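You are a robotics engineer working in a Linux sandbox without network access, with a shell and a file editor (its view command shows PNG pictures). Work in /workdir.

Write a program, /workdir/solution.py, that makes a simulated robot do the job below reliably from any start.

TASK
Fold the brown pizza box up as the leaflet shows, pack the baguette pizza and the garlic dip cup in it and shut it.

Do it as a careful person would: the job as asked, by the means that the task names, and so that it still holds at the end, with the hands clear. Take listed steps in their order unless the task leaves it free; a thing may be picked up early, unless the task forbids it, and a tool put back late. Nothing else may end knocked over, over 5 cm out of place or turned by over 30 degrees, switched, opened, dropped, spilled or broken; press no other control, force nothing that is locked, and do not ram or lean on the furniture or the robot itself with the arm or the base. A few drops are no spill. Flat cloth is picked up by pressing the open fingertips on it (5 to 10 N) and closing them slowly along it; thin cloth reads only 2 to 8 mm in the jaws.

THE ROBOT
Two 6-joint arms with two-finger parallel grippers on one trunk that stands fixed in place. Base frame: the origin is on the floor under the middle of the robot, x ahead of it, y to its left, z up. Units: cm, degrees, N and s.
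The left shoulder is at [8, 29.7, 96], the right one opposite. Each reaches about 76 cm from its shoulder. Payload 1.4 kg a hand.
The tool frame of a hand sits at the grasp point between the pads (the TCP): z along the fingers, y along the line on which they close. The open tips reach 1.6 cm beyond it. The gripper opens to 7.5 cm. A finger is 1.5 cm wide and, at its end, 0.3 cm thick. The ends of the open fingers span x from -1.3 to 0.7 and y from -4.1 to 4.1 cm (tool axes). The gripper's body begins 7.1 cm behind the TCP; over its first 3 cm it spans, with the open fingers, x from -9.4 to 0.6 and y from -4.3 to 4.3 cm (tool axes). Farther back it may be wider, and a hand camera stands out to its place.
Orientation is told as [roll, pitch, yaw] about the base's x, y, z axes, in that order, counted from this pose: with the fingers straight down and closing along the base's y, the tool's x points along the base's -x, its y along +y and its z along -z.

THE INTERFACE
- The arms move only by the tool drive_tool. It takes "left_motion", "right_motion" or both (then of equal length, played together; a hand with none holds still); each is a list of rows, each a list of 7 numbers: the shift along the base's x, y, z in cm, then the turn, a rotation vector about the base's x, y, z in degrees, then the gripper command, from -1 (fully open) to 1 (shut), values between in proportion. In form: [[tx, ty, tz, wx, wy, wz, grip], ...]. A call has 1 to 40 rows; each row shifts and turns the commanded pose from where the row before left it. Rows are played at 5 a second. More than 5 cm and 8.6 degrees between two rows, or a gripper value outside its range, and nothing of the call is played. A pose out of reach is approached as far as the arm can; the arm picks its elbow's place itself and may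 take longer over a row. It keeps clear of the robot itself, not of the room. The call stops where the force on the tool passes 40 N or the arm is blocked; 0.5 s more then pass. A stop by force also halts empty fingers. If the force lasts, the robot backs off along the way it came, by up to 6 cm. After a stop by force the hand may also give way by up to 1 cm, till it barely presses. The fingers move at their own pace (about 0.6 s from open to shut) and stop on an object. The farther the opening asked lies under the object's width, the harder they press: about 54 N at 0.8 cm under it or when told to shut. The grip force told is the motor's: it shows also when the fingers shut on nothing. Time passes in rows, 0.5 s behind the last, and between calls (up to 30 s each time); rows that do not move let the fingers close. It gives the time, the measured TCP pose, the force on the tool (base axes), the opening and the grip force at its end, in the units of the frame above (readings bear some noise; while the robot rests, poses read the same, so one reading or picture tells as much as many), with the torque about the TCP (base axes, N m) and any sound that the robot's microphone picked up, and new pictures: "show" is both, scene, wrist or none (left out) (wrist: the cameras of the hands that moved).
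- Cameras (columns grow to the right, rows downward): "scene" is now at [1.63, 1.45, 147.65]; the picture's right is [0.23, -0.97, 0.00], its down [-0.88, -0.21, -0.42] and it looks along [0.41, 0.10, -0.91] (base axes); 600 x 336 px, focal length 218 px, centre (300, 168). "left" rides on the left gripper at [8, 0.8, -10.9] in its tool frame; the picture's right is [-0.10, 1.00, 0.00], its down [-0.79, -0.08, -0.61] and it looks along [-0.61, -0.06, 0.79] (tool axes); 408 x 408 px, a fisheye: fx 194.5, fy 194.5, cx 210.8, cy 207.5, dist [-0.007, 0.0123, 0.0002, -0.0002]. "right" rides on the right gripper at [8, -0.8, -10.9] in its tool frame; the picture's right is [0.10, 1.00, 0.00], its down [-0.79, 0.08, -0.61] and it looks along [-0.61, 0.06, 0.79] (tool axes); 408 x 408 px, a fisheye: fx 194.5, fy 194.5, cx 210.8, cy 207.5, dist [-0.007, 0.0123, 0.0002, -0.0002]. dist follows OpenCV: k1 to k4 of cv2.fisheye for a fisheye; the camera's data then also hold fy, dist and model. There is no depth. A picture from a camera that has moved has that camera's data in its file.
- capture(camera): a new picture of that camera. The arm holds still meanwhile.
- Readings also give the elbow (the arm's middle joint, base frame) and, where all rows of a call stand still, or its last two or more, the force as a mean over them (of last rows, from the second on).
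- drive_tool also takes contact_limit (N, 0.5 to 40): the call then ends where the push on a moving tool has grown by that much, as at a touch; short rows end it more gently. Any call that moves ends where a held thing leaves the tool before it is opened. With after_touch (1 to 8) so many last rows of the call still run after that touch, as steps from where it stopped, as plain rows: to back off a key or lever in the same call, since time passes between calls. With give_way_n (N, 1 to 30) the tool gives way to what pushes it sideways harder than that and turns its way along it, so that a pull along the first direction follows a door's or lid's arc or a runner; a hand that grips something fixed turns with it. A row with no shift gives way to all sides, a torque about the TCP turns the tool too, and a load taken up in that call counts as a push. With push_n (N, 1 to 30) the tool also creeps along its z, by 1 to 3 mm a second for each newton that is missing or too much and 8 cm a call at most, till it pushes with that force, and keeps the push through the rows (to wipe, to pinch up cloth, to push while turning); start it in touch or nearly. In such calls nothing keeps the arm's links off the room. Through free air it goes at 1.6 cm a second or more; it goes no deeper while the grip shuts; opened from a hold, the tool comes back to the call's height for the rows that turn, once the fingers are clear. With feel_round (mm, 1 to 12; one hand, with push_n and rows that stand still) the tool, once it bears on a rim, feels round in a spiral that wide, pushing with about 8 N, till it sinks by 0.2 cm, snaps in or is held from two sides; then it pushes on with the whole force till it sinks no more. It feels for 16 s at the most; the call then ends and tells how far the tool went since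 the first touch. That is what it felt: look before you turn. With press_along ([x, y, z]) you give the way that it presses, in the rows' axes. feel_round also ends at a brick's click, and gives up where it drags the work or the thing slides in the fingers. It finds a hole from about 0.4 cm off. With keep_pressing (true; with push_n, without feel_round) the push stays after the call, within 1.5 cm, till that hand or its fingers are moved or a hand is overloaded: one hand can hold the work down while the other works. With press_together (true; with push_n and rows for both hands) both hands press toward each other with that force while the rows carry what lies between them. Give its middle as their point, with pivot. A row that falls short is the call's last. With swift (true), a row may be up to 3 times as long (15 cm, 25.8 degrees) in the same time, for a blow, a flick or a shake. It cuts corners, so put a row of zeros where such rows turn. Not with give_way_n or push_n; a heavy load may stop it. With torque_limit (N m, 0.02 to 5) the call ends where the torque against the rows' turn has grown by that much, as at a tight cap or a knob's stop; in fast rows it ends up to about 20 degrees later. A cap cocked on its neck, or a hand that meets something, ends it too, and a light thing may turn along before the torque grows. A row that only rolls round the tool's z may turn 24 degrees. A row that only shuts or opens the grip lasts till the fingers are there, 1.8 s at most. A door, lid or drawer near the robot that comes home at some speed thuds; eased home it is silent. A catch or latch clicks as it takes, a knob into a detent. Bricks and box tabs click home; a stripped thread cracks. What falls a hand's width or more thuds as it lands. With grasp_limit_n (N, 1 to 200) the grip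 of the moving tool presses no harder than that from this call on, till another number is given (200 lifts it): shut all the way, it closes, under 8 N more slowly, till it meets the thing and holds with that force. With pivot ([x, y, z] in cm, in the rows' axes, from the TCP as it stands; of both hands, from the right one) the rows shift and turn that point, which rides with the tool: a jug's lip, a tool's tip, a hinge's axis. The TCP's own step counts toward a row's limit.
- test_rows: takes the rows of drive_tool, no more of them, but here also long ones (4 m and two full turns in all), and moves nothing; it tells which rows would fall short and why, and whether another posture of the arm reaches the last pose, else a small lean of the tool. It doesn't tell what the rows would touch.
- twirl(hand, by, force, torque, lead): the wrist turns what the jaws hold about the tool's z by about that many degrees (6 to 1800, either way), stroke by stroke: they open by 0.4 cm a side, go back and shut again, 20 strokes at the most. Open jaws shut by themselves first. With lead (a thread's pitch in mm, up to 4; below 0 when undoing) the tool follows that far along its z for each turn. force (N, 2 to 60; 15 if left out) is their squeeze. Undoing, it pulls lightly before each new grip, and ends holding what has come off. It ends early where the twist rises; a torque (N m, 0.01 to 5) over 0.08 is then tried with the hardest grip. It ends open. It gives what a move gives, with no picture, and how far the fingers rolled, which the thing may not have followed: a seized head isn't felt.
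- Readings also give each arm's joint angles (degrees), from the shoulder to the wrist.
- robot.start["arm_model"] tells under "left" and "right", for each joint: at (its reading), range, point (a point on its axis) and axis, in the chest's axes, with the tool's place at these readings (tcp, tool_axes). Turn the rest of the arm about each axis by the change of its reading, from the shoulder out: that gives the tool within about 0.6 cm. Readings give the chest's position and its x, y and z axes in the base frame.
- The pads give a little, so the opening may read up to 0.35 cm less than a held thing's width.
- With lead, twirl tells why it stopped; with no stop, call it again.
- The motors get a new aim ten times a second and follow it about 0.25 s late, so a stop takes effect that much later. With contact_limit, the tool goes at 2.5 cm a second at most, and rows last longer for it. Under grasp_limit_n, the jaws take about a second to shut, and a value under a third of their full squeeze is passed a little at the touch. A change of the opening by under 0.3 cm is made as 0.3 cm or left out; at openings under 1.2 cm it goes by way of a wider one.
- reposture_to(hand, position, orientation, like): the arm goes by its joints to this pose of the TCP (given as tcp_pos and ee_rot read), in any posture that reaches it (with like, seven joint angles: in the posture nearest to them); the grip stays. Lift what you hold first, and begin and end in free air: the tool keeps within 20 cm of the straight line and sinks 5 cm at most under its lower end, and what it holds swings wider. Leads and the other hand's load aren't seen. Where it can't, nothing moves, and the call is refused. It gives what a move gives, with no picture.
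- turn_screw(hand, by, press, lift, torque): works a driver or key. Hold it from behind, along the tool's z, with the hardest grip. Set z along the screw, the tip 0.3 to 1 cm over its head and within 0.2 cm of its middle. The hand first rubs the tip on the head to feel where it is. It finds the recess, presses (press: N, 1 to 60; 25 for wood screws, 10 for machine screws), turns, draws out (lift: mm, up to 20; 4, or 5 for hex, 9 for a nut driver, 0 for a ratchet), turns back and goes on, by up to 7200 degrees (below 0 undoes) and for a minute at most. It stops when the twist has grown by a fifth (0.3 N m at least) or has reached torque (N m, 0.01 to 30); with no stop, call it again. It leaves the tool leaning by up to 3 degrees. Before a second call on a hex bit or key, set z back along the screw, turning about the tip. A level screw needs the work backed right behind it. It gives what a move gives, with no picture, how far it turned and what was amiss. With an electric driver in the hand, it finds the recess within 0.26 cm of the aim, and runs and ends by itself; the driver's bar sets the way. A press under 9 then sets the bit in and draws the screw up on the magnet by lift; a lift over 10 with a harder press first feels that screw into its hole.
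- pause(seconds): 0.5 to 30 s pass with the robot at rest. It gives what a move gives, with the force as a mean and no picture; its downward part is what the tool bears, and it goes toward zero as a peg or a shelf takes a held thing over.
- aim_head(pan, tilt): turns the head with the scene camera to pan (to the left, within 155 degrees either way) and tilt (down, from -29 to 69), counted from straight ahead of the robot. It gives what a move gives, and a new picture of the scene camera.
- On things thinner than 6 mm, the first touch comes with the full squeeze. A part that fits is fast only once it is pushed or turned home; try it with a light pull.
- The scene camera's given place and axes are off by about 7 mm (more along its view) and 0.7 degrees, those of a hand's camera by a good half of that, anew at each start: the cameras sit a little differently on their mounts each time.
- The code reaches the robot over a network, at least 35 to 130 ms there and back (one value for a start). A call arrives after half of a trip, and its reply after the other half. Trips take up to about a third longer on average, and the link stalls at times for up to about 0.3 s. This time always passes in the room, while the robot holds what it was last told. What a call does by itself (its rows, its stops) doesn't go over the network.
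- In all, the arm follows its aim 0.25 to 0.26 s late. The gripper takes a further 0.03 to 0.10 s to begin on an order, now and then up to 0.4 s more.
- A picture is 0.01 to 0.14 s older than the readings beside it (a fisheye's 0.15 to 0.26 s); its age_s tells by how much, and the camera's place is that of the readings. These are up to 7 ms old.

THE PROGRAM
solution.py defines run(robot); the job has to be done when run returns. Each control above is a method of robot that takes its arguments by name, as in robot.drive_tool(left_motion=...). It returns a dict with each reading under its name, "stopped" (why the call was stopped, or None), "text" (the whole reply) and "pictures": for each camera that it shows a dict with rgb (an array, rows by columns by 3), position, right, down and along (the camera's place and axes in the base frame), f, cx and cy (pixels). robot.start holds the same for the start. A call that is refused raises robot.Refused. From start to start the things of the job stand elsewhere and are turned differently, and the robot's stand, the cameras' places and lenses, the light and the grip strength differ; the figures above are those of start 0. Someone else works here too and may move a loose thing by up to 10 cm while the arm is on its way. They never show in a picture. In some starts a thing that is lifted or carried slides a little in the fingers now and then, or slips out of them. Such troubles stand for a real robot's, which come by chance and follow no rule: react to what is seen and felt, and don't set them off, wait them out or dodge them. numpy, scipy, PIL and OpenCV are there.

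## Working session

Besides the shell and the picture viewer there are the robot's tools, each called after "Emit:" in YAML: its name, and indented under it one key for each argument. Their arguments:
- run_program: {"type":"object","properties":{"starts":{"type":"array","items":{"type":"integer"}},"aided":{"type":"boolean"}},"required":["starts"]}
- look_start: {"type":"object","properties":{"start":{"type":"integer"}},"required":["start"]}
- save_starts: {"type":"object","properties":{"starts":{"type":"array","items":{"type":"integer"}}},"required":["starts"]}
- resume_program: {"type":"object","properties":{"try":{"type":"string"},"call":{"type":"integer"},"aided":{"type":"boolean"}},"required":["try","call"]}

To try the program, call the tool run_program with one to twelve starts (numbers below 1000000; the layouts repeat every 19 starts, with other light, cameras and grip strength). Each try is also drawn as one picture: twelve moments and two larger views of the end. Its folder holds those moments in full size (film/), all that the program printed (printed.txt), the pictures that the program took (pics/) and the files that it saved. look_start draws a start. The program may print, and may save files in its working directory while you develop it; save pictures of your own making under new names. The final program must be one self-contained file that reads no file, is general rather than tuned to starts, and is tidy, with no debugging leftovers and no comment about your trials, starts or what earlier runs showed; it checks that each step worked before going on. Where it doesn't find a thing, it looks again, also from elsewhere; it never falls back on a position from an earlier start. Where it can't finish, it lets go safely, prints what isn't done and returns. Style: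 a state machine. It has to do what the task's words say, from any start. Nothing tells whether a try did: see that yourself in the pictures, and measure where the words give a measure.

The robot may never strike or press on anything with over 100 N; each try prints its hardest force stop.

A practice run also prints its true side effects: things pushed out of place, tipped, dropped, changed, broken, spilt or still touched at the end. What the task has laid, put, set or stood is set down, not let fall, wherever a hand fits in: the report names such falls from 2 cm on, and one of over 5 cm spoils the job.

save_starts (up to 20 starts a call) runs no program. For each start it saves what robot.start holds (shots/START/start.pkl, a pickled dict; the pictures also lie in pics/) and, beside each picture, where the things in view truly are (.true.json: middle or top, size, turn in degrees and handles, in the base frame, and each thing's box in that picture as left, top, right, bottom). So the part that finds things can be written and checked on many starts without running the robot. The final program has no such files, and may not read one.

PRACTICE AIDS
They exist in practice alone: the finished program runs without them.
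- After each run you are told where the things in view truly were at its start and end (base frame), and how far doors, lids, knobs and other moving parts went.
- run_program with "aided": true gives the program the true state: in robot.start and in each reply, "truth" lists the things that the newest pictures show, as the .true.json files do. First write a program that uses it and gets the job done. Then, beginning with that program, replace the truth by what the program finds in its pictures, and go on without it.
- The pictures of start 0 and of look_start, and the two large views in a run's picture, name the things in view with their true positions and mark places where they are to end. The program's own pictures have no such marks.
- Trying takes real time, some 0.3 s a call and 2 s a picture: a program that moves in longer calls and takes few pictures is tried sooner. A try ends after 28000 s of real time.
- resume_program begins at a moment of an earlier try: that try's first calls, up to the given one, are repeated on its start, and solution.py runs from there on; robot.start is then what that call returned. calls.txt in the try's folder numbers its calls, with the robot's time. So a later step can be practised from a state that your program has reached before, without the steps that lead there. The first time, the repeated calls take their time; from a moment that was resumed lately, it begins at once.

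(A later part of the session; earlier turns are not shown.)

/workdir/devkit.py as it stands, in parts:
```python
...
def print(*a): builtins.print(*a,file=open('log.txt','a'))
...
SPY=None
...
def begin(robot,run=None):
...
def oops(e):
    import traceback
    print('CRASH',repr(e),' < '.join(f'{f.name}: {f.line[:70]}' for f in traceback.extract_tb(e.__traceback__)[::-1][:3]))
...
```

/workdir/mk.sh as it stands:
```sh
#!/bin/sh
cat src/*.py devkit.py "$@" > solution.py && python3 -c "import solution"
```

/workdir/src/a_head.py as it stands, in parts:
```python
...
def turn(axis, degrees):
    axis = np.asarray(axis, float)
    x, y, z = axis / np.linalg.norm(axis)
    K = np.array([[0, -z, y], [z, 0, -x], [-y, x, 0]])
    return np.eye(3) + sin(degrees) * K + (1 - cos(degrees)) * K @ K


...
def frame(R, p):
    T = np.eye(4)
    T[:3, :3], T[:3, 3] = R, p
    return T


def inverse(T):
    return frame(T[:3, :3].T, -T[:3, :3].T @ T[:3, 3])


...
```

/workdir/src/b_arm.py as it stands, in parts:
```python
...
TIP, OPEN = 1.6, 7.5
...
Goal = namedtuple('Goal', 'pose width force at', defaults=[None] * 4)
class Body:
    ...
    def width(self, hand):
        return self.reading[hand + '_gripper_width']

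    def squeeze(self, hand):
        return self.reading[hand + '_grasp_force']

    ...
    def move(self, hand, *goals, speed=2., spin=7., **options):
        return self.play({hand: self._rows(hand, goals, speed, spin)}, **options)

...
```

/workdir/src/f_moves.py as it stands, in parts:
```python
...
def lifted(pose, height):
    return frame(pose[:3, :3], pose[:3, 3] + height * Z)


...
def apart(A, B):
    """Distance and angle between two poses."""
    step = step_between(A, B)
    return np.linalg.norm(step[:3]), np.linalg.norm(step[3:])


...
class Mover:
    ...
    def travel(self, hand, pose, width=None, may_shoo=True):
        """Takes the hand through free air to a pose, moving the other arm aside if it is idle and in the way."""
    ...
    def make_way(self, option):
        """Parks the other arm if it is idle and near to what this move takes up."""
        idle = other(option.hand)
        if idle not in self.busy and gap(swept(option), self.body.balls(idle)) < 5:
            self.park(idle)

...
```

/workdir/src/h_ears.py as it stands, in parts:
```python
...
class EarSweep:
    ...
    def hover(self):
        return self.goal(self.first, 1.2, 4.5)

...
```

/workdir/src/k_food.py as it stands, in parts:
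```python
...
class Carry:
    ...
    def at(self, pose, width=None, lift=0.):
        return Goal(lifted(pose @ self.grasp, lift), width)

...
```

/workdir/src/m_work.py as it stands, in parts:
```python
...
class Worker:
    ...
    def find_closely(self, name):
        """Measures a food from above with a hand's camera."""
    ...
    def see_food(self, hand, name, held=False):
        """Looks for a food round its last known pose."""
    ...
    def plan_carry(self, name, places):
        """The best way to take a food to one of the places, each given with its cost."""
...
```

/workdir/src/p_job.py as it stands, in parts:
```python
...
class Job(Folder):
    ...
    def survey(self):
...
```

```bash
cd /workdir
cat > x.py <<'E'
VERBOSE=False; KEEP=False
def run(robot):
    job,st=begin(robot); b=job.body; K=int(os.getcwd().split('start')[-1])
    try:
        job.step='survey'; job.survey(); name='baguette'
        pose=job.find_closely(name)
        option=job.plan_carry(name,[(pose,0)]); hand,c=option.hand,option.move
        job.mover.make_way(option); job.mover.travel(hand,c.hover().pose,OPEN)
        c.start=job.see_food(hand,name); home=c.start
        def true():
            t=SPY.T['baguette pizza']; return frame(turn(Z,t['yaw']),[*t['centre'][:2],74])
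        rel=inverse(true())@home
        b.move(hand,c.hover(),c.at(c.start,OPEN,2.5))
        ws=lambda: f'{b.width(hand)}/{b.squeeze(hand)}'+('!' if b.reading['stopped'] else '')
        rng=np.random.default_rng(K)
        M=[(5.4,4.84,4.64),(5.4,4.74),(5.4,4.94,4.54),(5.4,5.04,4.64),(5.4,4.54),(4.54,),(5.4,4.84,4.67),(5.4,4.84,4.64,4.34)]
        out={m:[] for m in M}; bad=Counter()
        for k in range(20):
            for m in M:
                if bad[m]>2 or m==M[-1] and k<12: continue
                b.move(hand,c.at(true()@rel@frame(turn(Z,rng.normal()*2),[0,rng.uniform(-.3,.3),0]),OPEN),speed=.8,wait=2); o=[]
                for w in m:
                    b.move(hand,Goal(width=w),wait=3,grasp_limit_n=200)
                    if w<5 or b.reading['stopped']: o.append(ws())
                out[m].append('>'.join(o)); bad[m]+='!' in out[m][-1]
                b.move(hand,Goal(width=OPEN),wait=1)
        for m in M: print('G',m,' '.join(out[m]))
        b.move(hand,c.hover())
    except Exception as e: oops(e)
E
./mk.sh x.py
```

```text
(no output)
```

Emit:
run_program:
  starts: [22,54]
  aided: true

```text
start 22: the program ran to its end; ended at 764 s after 518 calls; force stops 0; side effects: baguette pizza broken; picture: runs/082_start22/film.png
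truly, at the start (base frame, cm): brown pizza box middle [36.3, 5.9, 74.1], turned -15.0 degrees; baguette pizza middle [29.3, -15.7, 75.3], turned -175.0 degrees; brown pizza box inside top [36.3, 6.0, 74.3], turned -15.0 degrees; garlic dip cup middle [60.7, -15.1, 75.4], turned -156.0 degrees; brown pizza box left side middle [25.4, 8.7, 74.1], turned to 0.0 degrees (shut 90.0, open 0.0); brown pizza box back wall middle [39.2, 17.2, 74.1], turned to -0.0 degrees (shut 90.0, open 0.0); brown pizza box front wall middle [33.3, -5.5, 74.1], turned to -0.0 degrees (shut 90.0, open 0.0); brown pizza box left back ear middle [28.4, 20.0, 74.1], turned to 0.0 degrees (shut 90.0, open 0.0); brown pizza box left front ear middle [22.4, -2.9, 74.1], turned to -0.0 degrees (shut 90.0, open 0.0); brown pizza box right side middle [47.1, 3.0, 74.1], turned to 0.0 degrees (shut 90.0, open 0.0); brown pizza box wall top middle [32.7, -7.9, 74.1], turned to 0.0 degrees (shut 90.0, open 0.0); brown pizza box inner wall middle [32.1, -10.3, 74.1], turned to 0.0 degrees (shut 90.0, open 0.0); brown pizza box right back ear middle [50.0, 14.3, 74.1], turned to 0.0 degrees (shut 90.0, open 0.0); brown pizza box right front ear middle [44.1, -8.5, 74.1], turned to -0.0 degrees (shut 90.0, open 0.0); brown pizza box lid middle [42.1, 28.0, 74.1], turned to 0.0 degrees (shut 90.0, open 0.0); brown pizza box left lid wing middle [32.2, 30.9, 74.1], turned to 0.0 degrees (shut 90.0, open 0.0)
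truly, at the end (base frame, cm): brown pizza box middle [36.7, 10.3, 74.2], turned -18.0 degrees; baguette pizza middle [28.6, -11.9, 75.3], turned -177.0 degrees; brown pizza box inside top [36.8, 10.5, 74.3], turned -18.0 degrees; garlic dip cup middle [60.7, -15.1, 75.4], turned -156.0 degrees; brown pizza box inner wall middle [31.4, -5.5, 74.2], turned to 0.0 degrees (shut 90.0, open 0.0); brown pizza box wall top middle [32.2, -3.2, 74.1], turned to 0.0 degrees (shut 90.0, open 0.0); brown pizza box front wall middle [33.0, -0.8, 74.2], turned to -0.0 degrees (shut 90.0, open 0.0); brown pizza box right front ear middle [43.6, -4.5, 74.2], turned to 0.0 degrees (shut 90.0, open 0.0); brown pizza box left front ear middle [22.3, 2.5, 74.2], turned to -0.0 degrees (shut 90.0, open 0.0); brown pizza box right side middle [47.3, 6.8, 74.2], turned to -0.0 degrees (shut 90.0, open 0.0); brown pizza box left side middle [26.1, 13.9, 74.2], turned to -0.0 degrees (shut 90.0, open 0.0); brown pizza box back wall middle [40.4, 21.5, 74.1], turned to 0.0 degrees (shut 90.0, open 0.0); brown pizza box right back ear middle [51.0, 17.9, 74.2], turned to 0.0 degrees (shut 90.0, open 0.0); brown pizza box left back ear middle [29.8, 24.9, 74.2], turned to 0.0 degrees (shut 90.0, open 0.0)
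truly, parts that move: brown pizza box left side turns from 90 (shut) to 0 (open) degrees: 0 at the start, 0 to 0 on the way, -0 at the end; brown pizza box back wall turns from 90 (shut) to 0 (open) degrees: -0 at the start, -0 to -0 on the way, 0 at the end; brown pizza box front wall turns from 90 (shut) to 0 (open) degrees: -0 at the start, -0.1 to -0 on the way, -0 at the end; brown pizza box left back ear turns from 90 (shut) to 0 (open) degrees: 0 at the start, 0 to 0 on the way, 0 at the end; brown pizza box left front ear turns from 90 (shut) to 0 (open) degrees: -0 at the start, -0 to -0 on the way, -0 at the end; brown pizza box right side turns from 90 (shut) to 0 (open) degrees: 0 at the start, 0 to 0 on the way, -0 at the end; brown pizza box wall top turns from 90 (shut) to 0 (open) degrees: 0 at the start, 0 to 0 on the way, 0 at the end; brown pizza box inner wall turns from 90 (shut) to 0 (open) degrees: 0 at the start, 0 to 0 on the way, 0 at the end

start 54: the program ran to its end; ended at 618 s after 414 calls; force stops 0; side effects: baguette pizza broken; picture: runs/082_start54/film.png
truly, at the start (base frame, cm): brown pizza box middle [45.1, 22.0, 74.1], turned 18.0 degrees; baguette pizza middle [49.3, -10.5, 75.3], turned 20.0 degrees; brown pizza box inside top [45.1, 22.2, 74.3], turned 18.0 degrees; garlic dip cup middle [52.3, -1.1, 75.4], turned 179.0 degrees; brown pizza box left side middle [34.5, 18.6, 74.1], turned to 0.0 degrees (shut 90.0, open 0.0); brown pizza box left back ear middle [30.9, 29.7, 74.1], turned to 0.0 degrees (shut 90.0, open 0.0); brown pizza box back wall middle [41.5, 33.2, 74.1], turned to -0.0 degrees (shut 90.0, open 0.0); brown pizza box left front ear middle [38.2, 7.2, 74.1], turned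 to -0.0 degrees (shut 90.0, open 0.0); brown pizza box left lid wing middle [28.2, 40.9, 74.1], turned to 0.0 degrees (shut 90.0, open 0.0); brown pizza box lid middle [38.0, 43.8, 74.1], turned to 0.0 degrees (shut 90.0, open 0.0); brown pizza box front wall middle [48.8, 10.9, 74.1], turned to -0.0 degrees (shut 90.0, open 0.0); brown pizza box wall top middle [49.6, 8.5, 74.1], turned to 0.0 degrees (shut 90.0, open 0.0); brown pizza box right side middle [55.8, 25.5, 74.1], turned to 0.0 degrees (shut 90.0, open 0.0); brown pizza box right back ear middle [52.2, 36.6, 74.1], turned to 0.0 degrees (shut 90.0, open 0.0); brown pizza box inner wall middle [50.3, 6.2, 74.1], turned to 0.0 degrees (shut 90.0, open 0.0); brown pizza box right lid wing middle [47.7, 47.3, 74.1], turned to 0.0 degrees (shut 90.0, open 0.0)
truly, at the end (base frame, cm): brown pizza box middle [45.1, 22.0, 74.1], turned 18.0 degrees; baguette pizza middle [50.1, -7.1, 75.3], turned 4.0 degrees; brown pizza box inside top [45.1, 22.2, 74.3], turned 18.0 degrees; garlic dip cup middle [53.1, 0.9, 75.4], turned 173.0 degrees; brown pizza box inner wall middle [50.3, 6.2, 74.1], turned to 0.0 degrees (shut 90.0, open 0.0); brown pizza box wall top middle [49.6, 8.5, 74.1], turned to 0.0 degrees (shut 90.0, open 0.0); brown pizza box left front ear middle [38.2, 7.2, 74.1], turned to -0.0 degrees (shut 90.0, open 0.0); brown pizza box front wall middle [48.8, 10.9, 74.1], turned to -0.0 degrees (shut 90.0, open 0.0); brown pizza box right front ear middle [59.5, 14.2, 74.1], turned to -0.0 degrees (shut 90.0, open 0.0); brown pizza box left lid wing middle [28.2, 40.9, 74.1], turned to 0.0 degrees (shut 90.0, open 0.0); brown pizza box lid flap middle [34.7, 54.1, 74.1], turned to 0.0 degrees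 (shut 90.0, open 0.0); brown pizza box left side middle [34.5, 18.6, 74.1], turned to 0.0 degrees (shut 90.0, open 0.0); brown pizza box lid middle [38.0, 43.8, 74.1], turned to 0.0 degrees (shut 90.0, open 0.0); brown pizza box left back ear middle [30.9, 29.7, 74.1], turned to 0.0 degrees (shut 90.0, open 0.0); brown pizza box right side middle [55.8, 25.5, 74.1], turned to 0.0 degrees (shut 90.0, open 0.0); brown pizza box right lid wing middle [47.7, 47.3, 74.1], turned to 0.0 degrees (shut 90.0, open 0.0)
truly, parts that move: brown pizza box left side turns from 90 (shut) to 0 (open) degrees: 0 at the start, 0 to 0 on the way, 0 at the end; brown pizza box left back ear turns from 90 (shut) to 0 (open) degrees: 0 at the start, 0 to 0 on the way, 0 at the end; brown pizza box back wall turns from 90 (shut) to 0 (open) degrees: -0 at the start, -0 to -0 on the way, -0 at the end; brown pizza box left front ear turns from 90 (shut) to 0 (open) degrees: -0 at the start, -0 to -0 on the way, -0 at the end; brown pizza box left lid wing turns from 90 (shut) to 0 (open) degrees: 0 at the start, 0 to 0 on the way, 0 at the end; brown pizza box lid turns from 90 (shut) to 0 (open) degrees: 0 at the start, 0 to 0 on the way, 0 at the end; brown pizza box front wall turns from 90 (shut) to 0 (open) degrees: -0 at the start, -0 to -0 on the way, -0 at the end; brown pizza box wall top turns from 90 (shut) to 0 (open) degrees: 0 at the start, 0 to 0 on the way, 0 at the end
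```

```bash
cd /workdir; grep -hE "^G|CRASH" runs/082_*/log.txt | cut -c1-420
```

```text
G (5.4, 4.84, 4.64) 4.83/1.8!>4.58/2.9 4.71/1.8!>4.65/0.6 4.81/0.0>4.81/0.4 4.81/0.1>4.81/0.2 4.81/0.5>4.81/0.4 4.81/0.0>4.81/0.1 4.81/0.2>4.52/1.0 4.81/0.2>4.81/0.4 4.81/0.0>4.81/0.1 4.81/0.1>4.81/0.1 4.81/0.1>4.81/0.1 4.81/0.1>4.81/0.0 4.81/0.0>4.81/0.0 4.79/0.1>4.79/0.0 4.81/0.2>4.81/0.5 4.81/0.0>4.81/0.0 4.81/0.1>4.81/0.1 4.81/0.2>4.81/0.1 4.81/0.1>4.81/0.0 4.81/0.0>4.81/0.1
G (5.4, 4.74) 4.62/1.6! 4.77/0.2 4.71/0.6! 4.71/0.1 4.71/0.7 4.69/0.4 4.71/0.3 4.69/0.8 4.69/0.4 4.71/0.9 4.69/0.9 4.69/0.2 4.71/0.6 4.69/0.4 4.71/0.2 4.71/1.0 4.71/1.3 4.71/0.3 4.71/0.8 4.69/0.2
G (5.4, 4.94, 4.54) 4.92/1.3!>4.39/3.8 4.98/0.1>4.43/1.3 4.9/0.1>4.52/1.1! 4.9/0.5>4.5/0.7!
G (5.4, 5.04, 4.64) 4.94/0.9!>4.67/2.3 4.62/0.3 4.62/1.1! 4.62/1.5 4.62/0.4 4.62/0.6 4.62/0.7 4.62/0.2 4.6/0.3 4.62/0.4 4.62/1.0 4.73/0.0 4.62/0.5 4.6/0.4 4.62/0.5 4.62/0.1 4.62/0.7 4.6/0.2 4.62/0.3 4.62/0.0
G (5.4, 4.54) 4.39/3.6! 4.5/1.1 4.5/0.7 4.5/0.9! 4.5/1.1 4.5/0.6 4.5/0.8 4.5/0.8 4.5/0.9 4.5/1.1 4.5/1.0 4.5/1.0!
G (4.54,) 4.31/4.5! 4.5/0.3 4.5/0.9! 4.5/0.3 4.5/0.9!
G (5.4, 4.84, 4.67) 4.83/1.9!>4.58/2.7 4.81/0.7>4.62/1.2 4.81/0.0>4.81/0.0 4.81/0.2>4.64/0.3 4.81/0.1>4.81/0.1 4.79/0.1>4.81/0.0 4.81/0.4>4.71/0.3 4.81/0.3>4.81/0.2 4.81/0.1>4.81/0.2 4.81/0.0>4.81/0.2 4.81/0.1>4.81/0.1 4.81/0.0>4.81/0.1 4.81/0.2>4.81/0.0 4.81/0.3>4.81/0.5 4.81/0.1>4.81/0.2 4.81/0.1>4.81/0.1 4.81/0.3>4.81/0.4 4.81/0.1>4.81/0.1 4.81/0.1>4.81/0.1 4.81/0.2>4.81/0.1
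G (5.4, 4.84, 4.64, 4.34) 4.81/0.0>4.81/0.0>4.31/1.6 4.81/0.4>4.81/0.2>4.31/1.4! 4.81/0.1>4.81/0.2>4.31/1.2! 4.81/0.1>4.81/0.1>4.31/1.4!
G (5.4, 4.84, 4.64) 4.81/1.4!>4.58/2.9 4.7/1.1>4.61/1.0 4.87/0.0>4.49/1.3 4.81/0.5>4.52/1.3 4.81/0.4>4.52/1.5 4.81/0.6>4.55/2.0 4.9/0.1>4.64/0.7! 4.81/0.6>4.52/1.3 4.81/0.2>4.52/1.8 4.87/0.0>4.58/0.9 4.87/0.2>4.49/1.2 4.81/0.5>4.52/1.8 4.81/0.4>4.52/1.7 4.81/0.1>4.52/1.5 4.81/0.0>4.55/1.5 4.87/0.3>4.58/1.0 4.87/0.5>4.49/1.8 4.87/0.0>4.61/1.0 4.9/0.1>4.61/0.6 4.87/0.1>4.49/1.1
G (5.4, 4.74) 4.64/2.1! 4.7/0.9! 4.7/1.2 4.7/0.9 4.7/0.5 4.7/0.7 4.7/0.6 4.7/1.4 4.7/0.7!
G (5.4, 4.94, 4.54) 4.93/0.7>4.38/4.4 4.9/0.2>4.49/2.0 4.9/0.0>4.44/1.5! 4.9/0.1>4.52/1.5 4.9/0.1>4.52/1.1 4.9/0.1>4.52/1.4! 4.9/0.2>4.52/1.7!
G (5.4, 5.04, 4.64) 4.52/3.2 4.61/0.9 4.61/0.5 4.61/0.8 4.61/1.1! 4.61/0.6 4.61/0.7 4.61/1.0! 4.61/1.0!
G (5.4, 4.54) 4.55/3.3! 4.52/1.0! 4.52/1.3!
G (4.54,) 4.44/4.8! 4.52/1.1! 4.52/1.1!
G (5.4, 4.84, 4.67) 4.84/0.6>4.58/1.7 4.81/0.2>4.67/1.1 4.81/0.0>4.7/1.0 4.81/0.3>4.7/1.1 4.81/0.4>4.7/0.8 4.81/0.2>4.7/0.3 4.81/0.5>4.7/1.0 4.81/0.3>4.73/0.6 4.81/0.1>4.67/0.9 4.81/0.5>4.67/0.0 4.81/0.3>4.61/1.0 4.81/0.3>4.7/1.0 4.81/0.2>4.52/1.4 4.81/0.5>4.73/0.8 4.81/0.2>4.67/0.2 4.81/0.6>4.73/0.7 4.81/0.6>4.64/1.2 4.81/0.8>4.67/0.5 4.81/0.6>4.7/0.4 4.81/0.0>4.7/0.9
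G (5.4, 4.84, 4.64, 4.34) 4.81/0.5>4.67/0.7>4.35/2.8 4.81/0.3>4.52/1.2>4.29/2.8 4.87/0.6>4.49/1.4>4.26/2.6 4.81/0.5>4.52/1.9>4.26/3.2 4.81/0.4>4.52/1.3>4.29/3.7 4.96/0.1>4.52/1.5!>4.29/2.8 4.81/0.4>4.52/1.0>4.26/2.2 4.81/0.1>4.52/1.7>4.26/2.8
```

```bash
cd /workdir
cat > x.py <<'E'
VERBOSE=False; KEEP=False
def run(robot):
    job,st=begin(robot); b=job.body; K=int(os.getcwd().split('start')[-1])
    try:
        job.step='survey'; job.survey(); name='baguette'
        pose=job.find_closely(name)
        option=job.plan_carry(name,[(pose,0)]); hand,c=option.hand,option.move
        job.mover.make_way(option); job.mover.travel(hand,c.hover().pose,OPEN)
        c.start=job.see_food(hand,name); home=c.start
        def true():
            t=SPY.T['baguette pizza']; return frame(turn(Z,t['yaw']),[*t['centre'][:2],74])
        rel=inverse(true())@home
        b.move(hand,c.hover(),c.at(c.start,OPEN,2.5))
        ws=lambda: f'{b.width(hand)}/{b.squeeze(hand)}'+('!' if b.reading['stopped'] else '')
        rng=np.random.default_rng(K); lim=3.5 if K in (3,16) else 3; low=0
        for k in range(100):
            at=true()@rel
            if apart(at,home)[0]>2.5: b.move(hand,Goal(lifted(b.pose(hand),4))); b.move(hand,c.at(at,OPEN,4))
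            b.move(hand,c.at(at@frame(turn(Z,rng.normal()*2),[0,rng.uniform(-.4,.4),rng.uniform(-.2,.2)]),OPEN),speed=.8,wait=1); t0=SPY.t
            b.move(hand,Goal(width=4.3),wait=12,grasp_limit_n=lim); o=[ws(),f't{SPY.t-t0:.1f}']
            low=low+1 if b.squeeze(hand)<(4.8-b.width(hand))*6-.3 else 0
            b.move(hand,c.at(at,lift=1.8),c.at(home@frame(turn(Z,15),2*X),lift=1.8),c.at(home,lift=1.8),speed=1.5,spin=6,wait=2); o+=[ws(),f"z{SPY.T['baguette pizza']['centre'][2]}"]
            b.move(hand,c.at(home,lift=.35),speed=.8,wait=2); o.append(ws())
            b.move(hand,Goal(width=OPEN),wait=3)
            print('G',lim,' '.join(o))
            if low>2: break
        b.move(hand,c.hover())
    except Exception as e: oops(e)
E
./mk.sh x.py
```

```text
(no output)
```

Emit:
run_program:
  starts: [22,54,4,3,16]
  aided: true

```text
start 22: the program ran to its end; ended at 1003 s after 436 calls; force stops 0; side effects: baguette pizza broken; picture: runs/083_start22/film.png
truly, at the start (base frame, cm): brown pizza box middle [36.3, 5.9, 74.1], turned -15.0 degrees; baguette pizza middle [29.3, -15.7, 75.3], turned -175.0 degrees; brown pizza box inside top [36.3, 6.0, 74.3], turned -15.0 degrees; garlic dip cup middle [60.7, -15.1, 75.4], turned -156.0 degrees; brown pizza box left side middle [25.4, 8.7, 74.1], turned to 0.0 degrees (shut 90.0, open 0.0); brown pizza box back wall middle [39.2, 17.2, 74.1], turned to -0.0 degrees (shut 90.0, open 0.0); brown pizza box front wall middle [33.3, -5.5, 74.1], turned to -0.0 degrees (shut 90.0, open 0.0); brown pizza box left back ear middle [28.4, 20.0, 74.1], turned to 0.0 degrees (shut 90.0, open 0.0); brown pizza box left front ear middle [22.4, -2.9, 74.1], turned to -0.0 degrees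 (shut 90.0, open 0.0); brown pizza box right side middle [47.1, 3.0, 74.1], turned to 0.0 degrees (shut 90.0, open 0.0); brown pizza box wall top middle [32.7, -7.9, 74.1], turned to 0.0 degrees (shut 90.0, open 0.0); brown pizza box inner wall middle [32.1, -10.3, 74.1], turned to 0.0 degrees (shut 90.0, open 0.0); brown pizza box right back ear middle [50.0, 14.3, 74.1], turned to 0.0 degrees (shut 90.0, open 0.0); brown pizza box right front ear middle [44.1, -8.5, 74.1], turned to -0.0 degrees (shut 90.0, open 0.0); brown pizza box lid middle [42.1, 28.0, 74.1], turned to 0.0 degrees (shut 90.0, open 0.0); brown pizza box left lid wing middle [32.2, 30.9, 74.1], turned to 0.0 degrees (shut 90.0, open 0.0)
truly, at the end (base frame, cm): brown pizza box middle [36.4, 6.8, 74.1], turned -15.0 degrees; baguette pizza middle [29.1, -15.5, 75.3], turned -175.0 degrees; brown pizza box inside top [36.5, 7.0, 74.3], turned -15.0 degrees; garlic dip cup middle [60.7, -15.1, 75.4], turned -156.0 degrees; brown pizza box inner wall middle [32.1, -9.3, 74.1], turned to 0.0 degrees (shut 90.0, open 0.0); brown pizza box wall top middle [32.7, -6.9, 74.2], turned to -0.0 degrees (shut 90.0, open 0.0); brown pizza box front wall middle [33.4, -4.5, 74.2], turned to -0.0 degrees (shut 90.0, open 0.0); brown pizza box left front ear middle [22.5, -1.8, 74.2], turned to 0.0 degrees (shut 90.0, open 0.0); brown pizza box right front ear middle [44.1, -7.6, 74.2], turned to 0.0 degrees (shut 90.0, open 0.0); brown pizza box left side middle [25.6, 9.8, 74.1], turned to -0.0 degrees (shut 90.0, open 0.0); brown pizza box right side middle [47.3, 3.9, 74.2], turned to -0.0 degrees (shut 90.0, open 0.0); brown pizza box back wall middle [39.5, 18.1, 74.1], turned to 0.0 degrees (shut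 90.0, open 0.0); brown pizza box left back ear middle [28.7, 21.0, 74.1], turned to 0.0 degrees (shut 90.0, open 0.0); brown pizza box right back ear middle [50.3, 15.2, 74.2], turned to 0.0 degrees (shut 90.0, open 0.0)
truly, parts that move: brown pizza box left side turns from 90 (shut) to 0 (open) degrees: 0 at the start, 0 to 0 on the way, -0 at the end; brown pizza box back wall turns from 90 (shut) to 0 (open) degrees: -0 at the start, -0 to -0 on the way, 0 at the end; brown pizza box front wall turns from 90 (shut) to 0 (open) degrees: -0 at the start, -0 to -0 on the way, -0 at the end; brown pizza box left back ear turns from 90 (shut) to 0 (open) degrees: 0 at the start, 0 to 0 on the way, 0 at the end; brown pizza box left front ear turns from 90 (shut) to 0 (open) degrees: -0 at the start, -0 to -0 on the way, 0 at the end; brown pizza box right side turns from 90 (shut) to 0 (open) degrees: 0 at the start, 0 to 0 on the way, -0 at the end; brown pizza box wall top turns from 90 (shut) to 0 (open) degrees: 0 at the start, 0 to 0 on the way, -0 at the end; brown pizza box inner wall turns from 90 (shut) to 0 (open) degrees: 0 at the start, 0 to 0 on the way, 0 at the end

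start 54: the program ran to its end; ended at 1214 s after 529 calls; force stops 0; side effects: none; picture: runs/083_start54/film.png
truly, at the start (base frame, cm): brown pizza box middle [45.1, 22.0, 74.1], turned 18.0 degrees; baguette pizza middle [49.3, -10.5, 75.3], turned 20.0 degrees; brown pizza box inside top [45.1, 22.2, 74.3], turned 18.0 degrees; garlic dip cup middle [52.3, -1.1, 75.4], turned 179.0 degrees; brown pizza box left side middle [34.5, 18.6, 74.1], turned to 0.0 degrees (shut 90.0, open 0.0); brown pizza box left back ear middle [30.9, 29.7, 74.1], turned to 0.0 degrees (shut 90.0, open 0.0); brown pizza box back wall middle [41.5, 33.2, 74.1], turned to -0.0 degrees (shut 90.0, open 0.0); brown pizza box left front ear middle [38.2, 7.2, 74.1], turned to -0.0 degrees (shut 90.0, open 0.0); brown pizza box left lid wing middle [28.2, 40.9, 74.1], turned to 0.0 degrees (shut 90.0, open 0.0); brown pizza box lid middle [38.0, 43.8, 74.1], turned to 0.0 degrees (shut 90.0, open 0.0); brown pizza box front wall middle [48.8, 10.9, 74.1], turned to -0.0 degrees (shut 90.0, open 0.0); brown pizza box wall top middle [49.6, 8.5, 74.1], turned to 0.0 degrees (shut 90.0, open 0.0); brown pizza box right side middle [55.8, 25.5, 74.1], turned to 0.0 degrees (shut 90.0, open 0.0); brown pizza box right back ear middle [52.2, 36.6, 74.1], turned to 0.0 degrees (shut 90.0, open 0.0); brown pizza box inner wall middle [50.3, 6.2, 74.1], turned to 0.0 degrees (shut 90.0, open 0.0); brown pizza box right lid wing middle [47.7, 47.3, 74.1], turned to 0.0 degrees (shut 90.0, open 0.0)
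truly, at the end (base frame, cm): brown pizza box middle [45.1, 22.0, 74.1], turned 18.0 degrees; baguette pizza middle [49.3, -10.2, 75.3], turned 20.0 degrees; brown pizza box inside top [45.1, 22.2, 74.3], turned 18.0 degrees; garlic dip cup middle [52.3, -1.1, 75.4], turned 179.0 degrees; brown pizza box inner wall middle [50.3, 6.2, 74.1], turned to 0.0 degrees (shut 90.0, open 0.0); brown pizza box wall top middle [49.6, 8.5, 74.1], turned to 0.0 degrees (shut 90.0, open 0.0); brown pizza box left front ear middle [38.2, 7.2, 74.1], turned to -0.0 degrees (shut 90.0, open 0.0); brown pizza box front wall middle [48.8, 10.9, 74.1], turned to -0.0 degrees (shut 90.0, open 0.0); brown pizza box right front ear middle [59.5, 14.2, 74.1], turned to -0.0 degrees (shut 90.0, open 0.0); brown pizza box left lid wing middle [28.2, 40.9, 74.1], turned to 0.0 degrees (shut 90.0, open 0.0); brown pizza box lid flap middle [34.7, 54.1, 74.1], turned to 0.0 degrees (shut 90.0, open 0.0); brown pizza box left side middle [34.5, 18.6, 74.1], turned to 0.0 degrees (shut 90.0, open 0.0); brown pizza box lid middle [38.0, 43.8, 74.1], turned to 0.0 degrees (shut 90.0, open 0.0); brown pizza box left back ear middle [30.9, 29.7, 74.1], turned to 0.0 degrees (shut 90.0, open 0.0); brown pizza box right side middle [55.8, 25.5, 74.1], turned to 0.0 degrees (shut 90.0, open 0.0); brown pizza box right lid wing middle [47.7, 47.3, 74.1], turned to 0.0 degrees (shut 90.0, open 0.0)
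truly, parts that move: brown pizza box left side turns from 90 (shut) to 0 (open) degrees: 0 at the start, 0 to 0 on the way, 0 at the end; brown pizza box left back ear turns from 90 (shut) to 0 (open) degrees: 0 at the start, 0 to 0 on the way, 0 at the end; brown pizza box back wall turns from 90 (shut) to 0 (open) degrees: -0 at the start, -0 to -0 on the way, -0 at the end; brown pizza box left front ear turns from 90 (shut) to 0 (open) degrees: -0 at the start, -0 to -0 on the way, -0 at the end; brown pizza box left lid wing turns from 90 (shut) to 0 (open) degrees: 0 at the start, 0 to 0 on the way, 0 at the end; brown pizza box lid turns from 90 (shut) to 0 (open) degrees: 0 at the start, 0 to 0 on the way, 0 at the end; brown pizza box front wall turns from 90 (shut) to 0 (open) degrees: -0 at the start, -0 to -0 on the way, -0 at the end; brown pizza box wall top turns from 90 (shut) to 0 (open) degrees: 0 at the start, 0 to 0 on the way, 0 at the end

start 4: the program ran to its end; ended at 1211 s after 528 calls; force stops 0; side effects: none; picture: runs/083_start4/film.png
truly, at the start (base frame, cm): brown pizza box middle [43.1, 31.6, 74.1], turned 9.0 degrees; baguette pizza middle [40.6, -1.4, 75.3], turned 18.0 degrees; brown pizza box inside top [43.1, 31.7, 74.3], turned 9.0 degrees; garlic dip cup middle [59.2, -0.3, 75.4], turned -167.0 degrees; brown pizza box left side middle [32.1, 29.7, 74.1], turned to 0.0 degrees (shut 90.0, open 0.0); brown pizza box left back ear middle [30.2, 41.2, 74.1], turned to 0.0 degrees (shut 90.0, open 0.0); brown pizza box left front ear middle [34.1, 17.9, 74.1], turned to -0.0 degrees (shut 90.0, open 0.0); brown pizza box back wall middle [41.2, 43.1, 74.1], turned to -0.0 degrees (shut 90.0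, open 0.0); brown pizza box front wall middle [45.1, 20.0, 74.1], turned to -0.0 degrees (shut 90.0, open 0.0); brown pizza box wall top middle [45.5, 17.5, 74.1], turned to 0.0 degrees (shut 90.0, open 0.0); brown pizza box left lid wing middle [29.2, 52.8, 74.1], turned to 0.0 degrees (shut 90.0, open 0.0); brown pizza box inner wall middle [45.9, 15.1, 74.1], turned to 0.0 degrees (shut 90.0, open 0.0); brown pizza box right side middle [54.2, 33.4, 74.1], turned to 0.0 degrees (shut 90.0, open 0.0); brown pizza box lid middle [39.4, 54.2, 74.1], turned to 0.0 degrees (shut 90.0, open 0.0); brown pizza box right back ear middle [52.3, 44.9, 74.1], turned to 0.0 degrees (shut 90.0, open 0.0); brown pizza box right front ear middle [56.2, 21.6, 74.1], turned to -0.0 degrees (shut 90.0, open 0.0)
truly, at the end (base frame, cm): brown pizza box middle [43.1, 31.6, 74.1], turned 9.0 degrees; baguette pizza middle [40.8, -1.1, 75.3], turned 16.0 degrees; brown pizza box inside top [43.1, 31.7, 74.3], turned 9.0 degrees; garlic dip cup middle [59.2, -0.3, 75.4], turned -167.0 degrees; brown pizza box inner wall middle [45.9, 15.1, 74.1], turned to 0.0 degrees (shut 90.0, open 0.0); brown pizza box wall top middle [45.5, 17.5, 74.1], turned to 0.0 degrees (shut 90.0, open 0.0); brown pizza box left front ear middle [34.1, 17.9, 74.1], turned to -0.0 degrees (shut 90.0, open 0.0); brown pizza box front wall middle [45.1, 20.0, 74.1], turned to -0.0 degrees (shut 90.0, open 0.0); brown pizza box left side middle [32.1, 29.7, 74.1], turned to 0.0 degrees (shut 90.0, open 0.0); brown pizza box right side middle [54.2, 33.4, 74.1], turned to 0.0 degrees (shut 90.0, open 0.0); leaflet middle [69.7, 32.3, 87.3], turned -94.0 degrees; brown pizza box left back ear middle [30.2,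 41.2, 74.1], turned to 0.0 degrees (shut 90.0, open 0.0); brown pizza box back wall middle [41.2, 43.1, 74.1], turned to -0.0 degrees (shut 90.0, open 0.0)
truly, parts that move: brown pizza box left side turns from 90 (shut) to 0 (open) degrees: 0 at the start, 0 to 0 on the way, 0 at the end; brown pizza box left back ear turns from 90 (shut) to 0 (open) degrees: 0 at the start, 0 to 0 on the way, 0 at the end; brown pizza box left front ear turns from 90 (shut) to 0 (open) degrees: -0 at the start, -0 to -0 on the way, -0 at the end; brown pizza box back wall turns from 90 (shut) to 0 (open) degrees: -0 at the start, -0 to -0 on the way, -0 at the end; brown pizza box front wall turns from 90 (shut) to 0 (open) degrees: -0 at the start, -0 to -0 on the way, -0 at the end; brown pizza box wall top turns from 90 (shut) to 0 (open) degrees: 0 at the start, 0 to 0 on the way, 0 at the end; brown pizza box left lid wing turns from 90 (shut) to 0 (open) degrees: 0 at the start, 0 to 0 on the way, 0 at the end; brown pizza box inner wall turns from 90 (shut) to 0 (open) degrees: 0 at the start, 0 to 0 on the way, 0 at the end

start 3: the program ran to its end; ended at 436 s after 191 calls; force stops 0; side effects: baguette pizza broken; picture: runs/083_start3/film.png
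truly, at the start (base frame, cm): brown pizza box middle [36.3, 5.9, 74.1], turned -15.0 degrees; baguette pizza middle [29.3, -15.7, 75.3], turned -175.0 degrees; brown pizza box inside top [36.3, 6.0, 74.3], turned -15.0 degrees; garlic dip cup middle [60.7, -15.1, 75.4], turned -156.0 degrees; brown pizza box left side middle [25.4, 8.7, 74.1], turned to 0.0 degrees (shut 90.0, open 0.0); brown pizza box left front ear middle [22.4, -2.9, 74.1], turned to -0.0 degrees (shut 90.0, open 0.0); brown pizza box front wall middle [33.3, -5.5, 74.1], turned to -0.0 degrees (shut 90.0, open 0.0); brown pizza box inner wall middle [32.1, -10.3, 74.1], turned to 0.0 degrees (shut 90.0, open 0.0); brown pizza box left back ear middle [28.4, 20.0, 74.1], turned to 0.0 degrees (shut 90.0, open 0.0); brown pizza box right front ear middle [44.1, -8.5, 74.1], turned to -0.0 degrees (shut 90.0, open 0.0); brown pizza box wall top middle [32.7, -7.9, 74.1], turned to 0.0 degrees (shut 90.0, open 0.0); brown pizza box back wall middle [39.2, 17.2, 74.1], turned to -0.0 degrees (shut 90.0, open 0.0); brown pizza box right side middle [47.1, 3.0, 74.1], turned to 0.0 degrees (shut 90.0, open 0.0); brown pizza box right back ear middle [50.0, 14.3, 74.1], turned to 0.0 degrees (shut 90.0, open 0.0); brown pizza box left lid wing middle [32.2, 30.9, 74.1], turned to 0.0 degrees (shut 90.0, open 0.0); brown pizza box lid middle [42.1, 28.0, 74.1], turned to 0.0 degrees (shut 90.0, open 0.0)
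truly, at the end (base frame, cm): brown pizza box middle [36.4, 6.6, 74.2], turned -15.0 degrees; baguette pizza middle [29.2, -15.5, 75.3], turned -174.0 degrees; brown pizza box inside top [36.4, 6.8, 74.3], turned -15.0 degrees; garlic dip cup middle [60.7, -15.1, 75.4], turned -156.0 degrees; brown pizza box inner wall middle [32.1, -9.5, 74.2], turned to 0.0 degrees (shut 90.0, open 0.0); brown pizza box wall top middle [32.7, -7.1, 74.2], turned to -0.0 degrees (shut 90.0, open 0.0); brown pizza box front wall middle [33.3, -4.7, 74.2], turned to 0.0 degrees (shut 90.0, open 0.0); brown pizza box left front ear middle [22.5, -2.0, 74.2], turned to 0.0 degrees (shut 90.0, open 0.0); brown pizza box right front ear middle [44.1, -7.8, 74.2], turned to 0.0 degrees (shut 90.0, open 0.0); brown pizza box left side middle [25.6, 9.6, 74.2], turned to -0.0 degrees (shut 90.0, open 0.0); brown pizza box right side middle [47.2, 3.7, 74.2], turned to -0.0 degrees (shut 90.0, open 0.0); brown pizza box back wall middle [39.5, 18.0, 74.2], turned to -0.0 degrees (shut 90.0, open 0.0); brown pizza box left back ear middle [28.6, 20.8, 74.2], turned to 0.0 degrees (shut 90.0, open 0.0); brown pizza box right back ear middle [50.2, 15.0, 74.2], turned to 0.0 degrees (shut 90.0, open 0.0)
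truly, parts that move: brown pizza box left side turns from 90 (shut) to 0 (open) degrees: 0 at the start, 0 to 0 on the way, -0 at the end; brown pizza box left front ear turns from 90 (shut) to 0 (open) degrees: -0 at the start, -0 to -0 on the way, 0 at the end; brown pizza box front wall turns from 90 (shut) to 0 (open) degrees: -0 at the start, -0 to -0 on the way, 0 at the end; brown pizza box inner wall turns from 90 (shut) to 0 (open) degrees: 0 at the start, 0 to 0 on the way, 0 at the end; brown pizza box left back ear turns from 90 (shut) to 0 (open) degrees: 0 at the start, 0 to 0 on the way, 0 at the end; brown pizza box right front ear turns from 90 (shut) to 0 (open) degrees: -0 at the start, -0 to -0 on the way, 0 at the end; brown pizza box wall top turns from 90 (shut) to 0 (open) degrees: 0 at the start, 0 to 0 on the way, -0 at the end; brown pizza box back wall turns from 90 (shut) to 0 (open) degrees: -0 at the start, -0 to -0 on the way, -0 at the end

start 16: the program ran to its end; ended at 1213 s after 529 calls; force stops 0; side effects: none; picture: runs/083_start16/film.png
truly, at the start (base frame, cm): brown pizza box middle [45.1, 22.0, 74.1], turned 18.0 degrees; baguette pizza middle [49.3, -10.5, 75.3], turned 20.0 degrees; brown pizza box inside top [45.1, 22.2, 74.3], turned 18.0 degrees; garlic dip cup middle [52.3, -1.1, 75.4], turned 179.0 degrees; brown pizza box left side middle [34.5, 18.6, 74.1], turned to 0.0 degrees (shut 90.0, open 0.0); brown pizza box left back ear middle [30.9, 29.7, 74.1], turned to 0.0 degrees (shut 90.0, open 0.0); brown pizza box back wall middle [41.5, 33.2, 74.1], turned to -0.0 degrees (shut 90.0, open 0.0); brown pizza box left front ear middle [38.2, 7.2, 74.1], turned to -0.0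 degrees (shut 90.0, open 0.0); brown pizza box front wall middle [48.8, 10.9, 74.1], turned to -0.0 degrees (shut 90.0, open 0.0); brown pizza box wall top middle [49.6, 8.5, 74.1], turned to 0.0 degrees (shut 90.0, open 0.0); brown pizza box right side middle [55.8, 25.5, 74.1], turned to 0.0 degrees (shut 90.0, open 0.0); brown pizza box left lid wing middle [28.2, 40.9, 74.1], turned to 0.0 degrees (shut 90.0, open 0.0); brown pizza box inner wall middle [50.3, 6.2, 74.1], turned to 0.0 degrees (shut 90.0, open 0.0); brown pizza box right back ear middle [52.2, 36.6, 74.1], turned to 0.0 degrees (shut 90.0, open 0.0); brown pizza box lid middle [38.0, 43.8, 74.1], turned to 0.0 degrees (shut 90.0, open 0.0); brown pizza box right front ear middle [59.5, 14.2, 74.1], turned to -0.0 degrees (shut 90.0, open 0.0)
truly, at the end (base frame, cm): brown pizza box middle [45.1, 22.0, 74.1], turned 18.0 degrees; baguette pizza middle [49.2, -10.1, 75.3], turned 21.0 degrees; brown pizza box inside top [45.1, 22.2, 74.3], turned 18.0 degrees; garlic dip cup middle [52.3, -1.1, 75.4], turned 179.0 degrees; brown pizza box inner wall middle [50.3, 6.2, 74.1], turned to 0.0 degrees (shut 90.0, open 0.0); brown pizza box wall top middle [49.6, 8.5, 74.1], turned to 0.0 degrees (shut 90.0, open 0.0); brown pizza box left front ear middle [38.2, 7.2, 74.1], turned to -0.0 degrees (shut 90.0, open 0.0); brown pizza box front wall middle [48.8, 10.9, 74.1], turned to -0.0 degrees (shut 90.0, open 0.0); brown pizza box right front ear middle [59.5, 14.2, 74.1], turned to -0.0 degrees (shut 90.0, open 0.0); brown pizza box left lid wing middle [28.2, 40.9, 74.1], turned to 0.0 degrees (shut 90.0, open 0.0); brown pizza box lid flap middle [34.7, 54.1, 74.1], turned to 0.0 degrees (shut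 90.0, open 0.0); brown pizza box left side middle [34.5, 18.6, 74.1], turned to 0.0 degrees (shut 90.0, open 0.0); brown pizza box lid middle [38.0, 43.8, 74.1], turned to 0.0 degrees (shut 90.0, open 0.0); brown pizza box left back ear middle [30.9, 29.7, 74.1], turned to 0.0 degrees (shut 90.0, open 0.0); brown pizza box right side middle [55.8, 25.5, 74.1], turned to 0.0 degrees (shut 90.0, open 0.0); brown pizza box back wall middle [41.5, 33.2, 74.1], turned to -0.0 degrees (shut 90.0, open 0.0)
truly, parts that move: brown pizza box left side turns from 90 (shut) to 0 (open) degrees: 0 at the start, 0 to 0 on the way, 0 at the end; brown pizza box left back ear turns from 90 (shut) to 0 (open) degrees: 0 at the start, 0 to 0 on the way, 0 at the end; brown pizza box back wall turns from 90 (shut) to 0 (open) degrees: -0 at the start, -0 to -0 on the way, -0 at the end; brown pizza box left front ear turns from 90 (shut) to 0 (open) degrees: -0 at the start, -0 to -0 on the way, -0 at the end; brown pizza box front wall turns from 90 (shut) to 0 (open) degrees: -0 at the start, -0 to -0 on the way, -0 at the end; brown pizza box wall top turns from 90 (shut) to 0 (open) degrees: 0 at the start, 0 to 0 on the way, 0 at the end; brown pizza box right side turns from 90 (shut) to 0 (open) degrees: 0 at the start, 0 to 0 on the way, 0 at the end; brown pizza box left lid wing turns from 90 (shut) to 0 (open) degrees: 0 at the start, 0 to 0 on the way, 0 at the end
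```

```bash
cd /workdir; cat > g.py <<'E'
import sys,glob,re,numpy as np
for d in sorted(glob.glob(f'runs/{sys.argv[1]}_*')):
    L=[l.split() for l in open(d+'/log.txt') if l.startswith('G')]
    W=np.array([[float(v) for v in l[2].strip('!').split('/')] for l in L])
    print('==',d,len(L),'w',np.percentile(W[:,0],[0,10,50,90,100]).round(2),'F',np.percentile(W[:,1],[0,10,50,90,100]).round(1),'stops',sum('!' in l[2] for l in L)); n=0
    for k,l in enumerate(L):
        w=[float(x.split('/')[0]) for x in (l[2],l[4],l[6])]
        if '!' in ''.join(l) or np.ptp(w)>.12 or float(l[5][1:])<75.7 or w[0]<4.2 or k>len(L)-4<96:
            n+=1
            if n<10 or k>len(L)-5: print(k,' '.join(l[2:]))
E
python3 g.py 083
```

```text
== runs/083_start16 100 w [4.42 4.51 4.51 4.61 4.78] F [2.4 3.1 3.8 4.4 5.7] stops 0
12 4.51/3.3 t4.6 4.28/2.5! z75.3 4.28/2.6
29 4.51/4.1 t4.7 4.32/6.2! z76.3 4.32/6.1
78 4.51/3.8 t4.6 4.4/18.8! z75.8 4.39/5.3
90 4.51/3.6 t5.0 4.33/0.0! z75.3 4.33/0.0
== runs/083_start22 81 w [4.12 4.2  4.45 4.54 4.69] F [0.  2.1 3.1 5.  5.3] stops 15
23 4.26/5.2! t3.5 4.26/5.5 z76.3 4.26/5.3
28 4.2/5.1! t3.5 4.2/5.7 z76.2 4.2/5.4
30 4.56/2.6 t5.4 4.35/3.8 z75.8 4.35/3.4
38 4.2/5.1! t3.4 4.2/5.4 z76.3 4.2/5.3
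40 4.29/4.1! t3.3 4.29/4.9 z76.3 4.29/5.1
43 4.2/5.2! t3.4 4.2/4.9 z76.3 4.2/4.8
46 4.54/2.4 t5.1 4.35/3.5 z75.8 4.35/3.3
53 4.18/4.9! t3.7 4.18/5.2 z76.4 4.18/4.7
59 4.2/5.0! t3.4 4.2/4.8 z76.4 4.2/5.5
77 4.24/4.1! t3.5 4.24/3.8 z76.4 4.24/4.5
78 4.31/0.0! t3.4 4.26/0.6 z75.3 4.26/0.5
79 4.12/0.9 t5.0 4.12/1.5 z76.5 4.12/1.1
80 4.22/0.9 t5.0 4.22/1.0 z76.3 4.22/0.4
== runs/083_start3 32 w [4.13 4.21 4.28 4.52 4.6 ] F [0.4 2.1 3.8 5.2 5.4] stops 16
4 4.22/5.4! t3.5 4.22/5.0 z76.4 4.22/5.6
8 4.21/5.2! t3.5 4.21/5.4 z76.4 4.21/5.2
9 4.26/4.0! t3.2 4.26/4.5 z76.4 4.26/4.3
13 4.25/5.3! t3.2 4.25/5.3 z76.3 4.25/4.9
15 4.2/5.3! t3.4 4.2/5.3 z76.2 4.2/5.7
16 4.26/4.7! t3.1 4.26/4.6 z76.2 4.26/4.9
17 4.24/5.1! t3.1 4.24/5.3 z76.2 4.24/5.6
18 4.26/4.7! t3.7 4.26/5.0 z76.3 4.26/4.5
20 4.26/4.7! t3.2 4.26/5.1 z76.6 4.26/4.5
28 4.22/4.3! t3.0 4.22/4.3 z76.3 4.22/4.4
29 4.3/0.4! t4.3 4.29/0.1 z75.3 4.29/0.8
30 4.13/1.6! t2.9 4.13/1.1 z76.2 4.13/1.4
31 4.21/0.7 t5.3 4.21/0.2 z75.5 4.21/0.6
== runs/083_start4 100 w [4.27 4.39 4.48 4.5  4.66] F [1.8 2.5 3.  3.8 5.2] stops 4
8 4.27/4.6! t3.5 4.28/4.4 z76.3 4.28/4.6
10 4.27/5.2! t3.5 4.27/5.0 z76.2 4.27/5.0
60 4.3/4.0! t3.6 4.3/4.3 z76.6 4.3/4.4
62 4.39/3.6 t4.7 4.19/4.7! z75.3 4.21/5.4
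81 4.45/3.9 t4.6 4.21/5.5! z75.3 4.21/6.5
93 4.28/4.2! t3.9 4.28/4.4 z76.6 4.28/4.7
== runs/083_start54 100 w [4.29 4.41 4.49 4.64 4.76] F [1.5 2.4 3.4 4.2 5.9] stops 2
0 4.29/5.7! t3.6 4.29/5.4 z76.7 4.29/5.1
10 4.29/5.4! t4.1 4.29/5.0 z76.8 4.29/5.4
19 4.49/3.6 t4.8 4.23/4.5! z75.5 4.26/5.4
42 4.49/3.0 t4.6 4.29/4.4! z75.5 4.29/4.6
46 4.52/3.4 t4.6 4.23/4.9! z75.6 4.26/5.1
63 4.41/3.8 t4.8 4.26/5.2! z75.7 4.26/5.1
74 4.52/3.8 t5.0 4.23/3.3! z75.3 4.26/5.4
```

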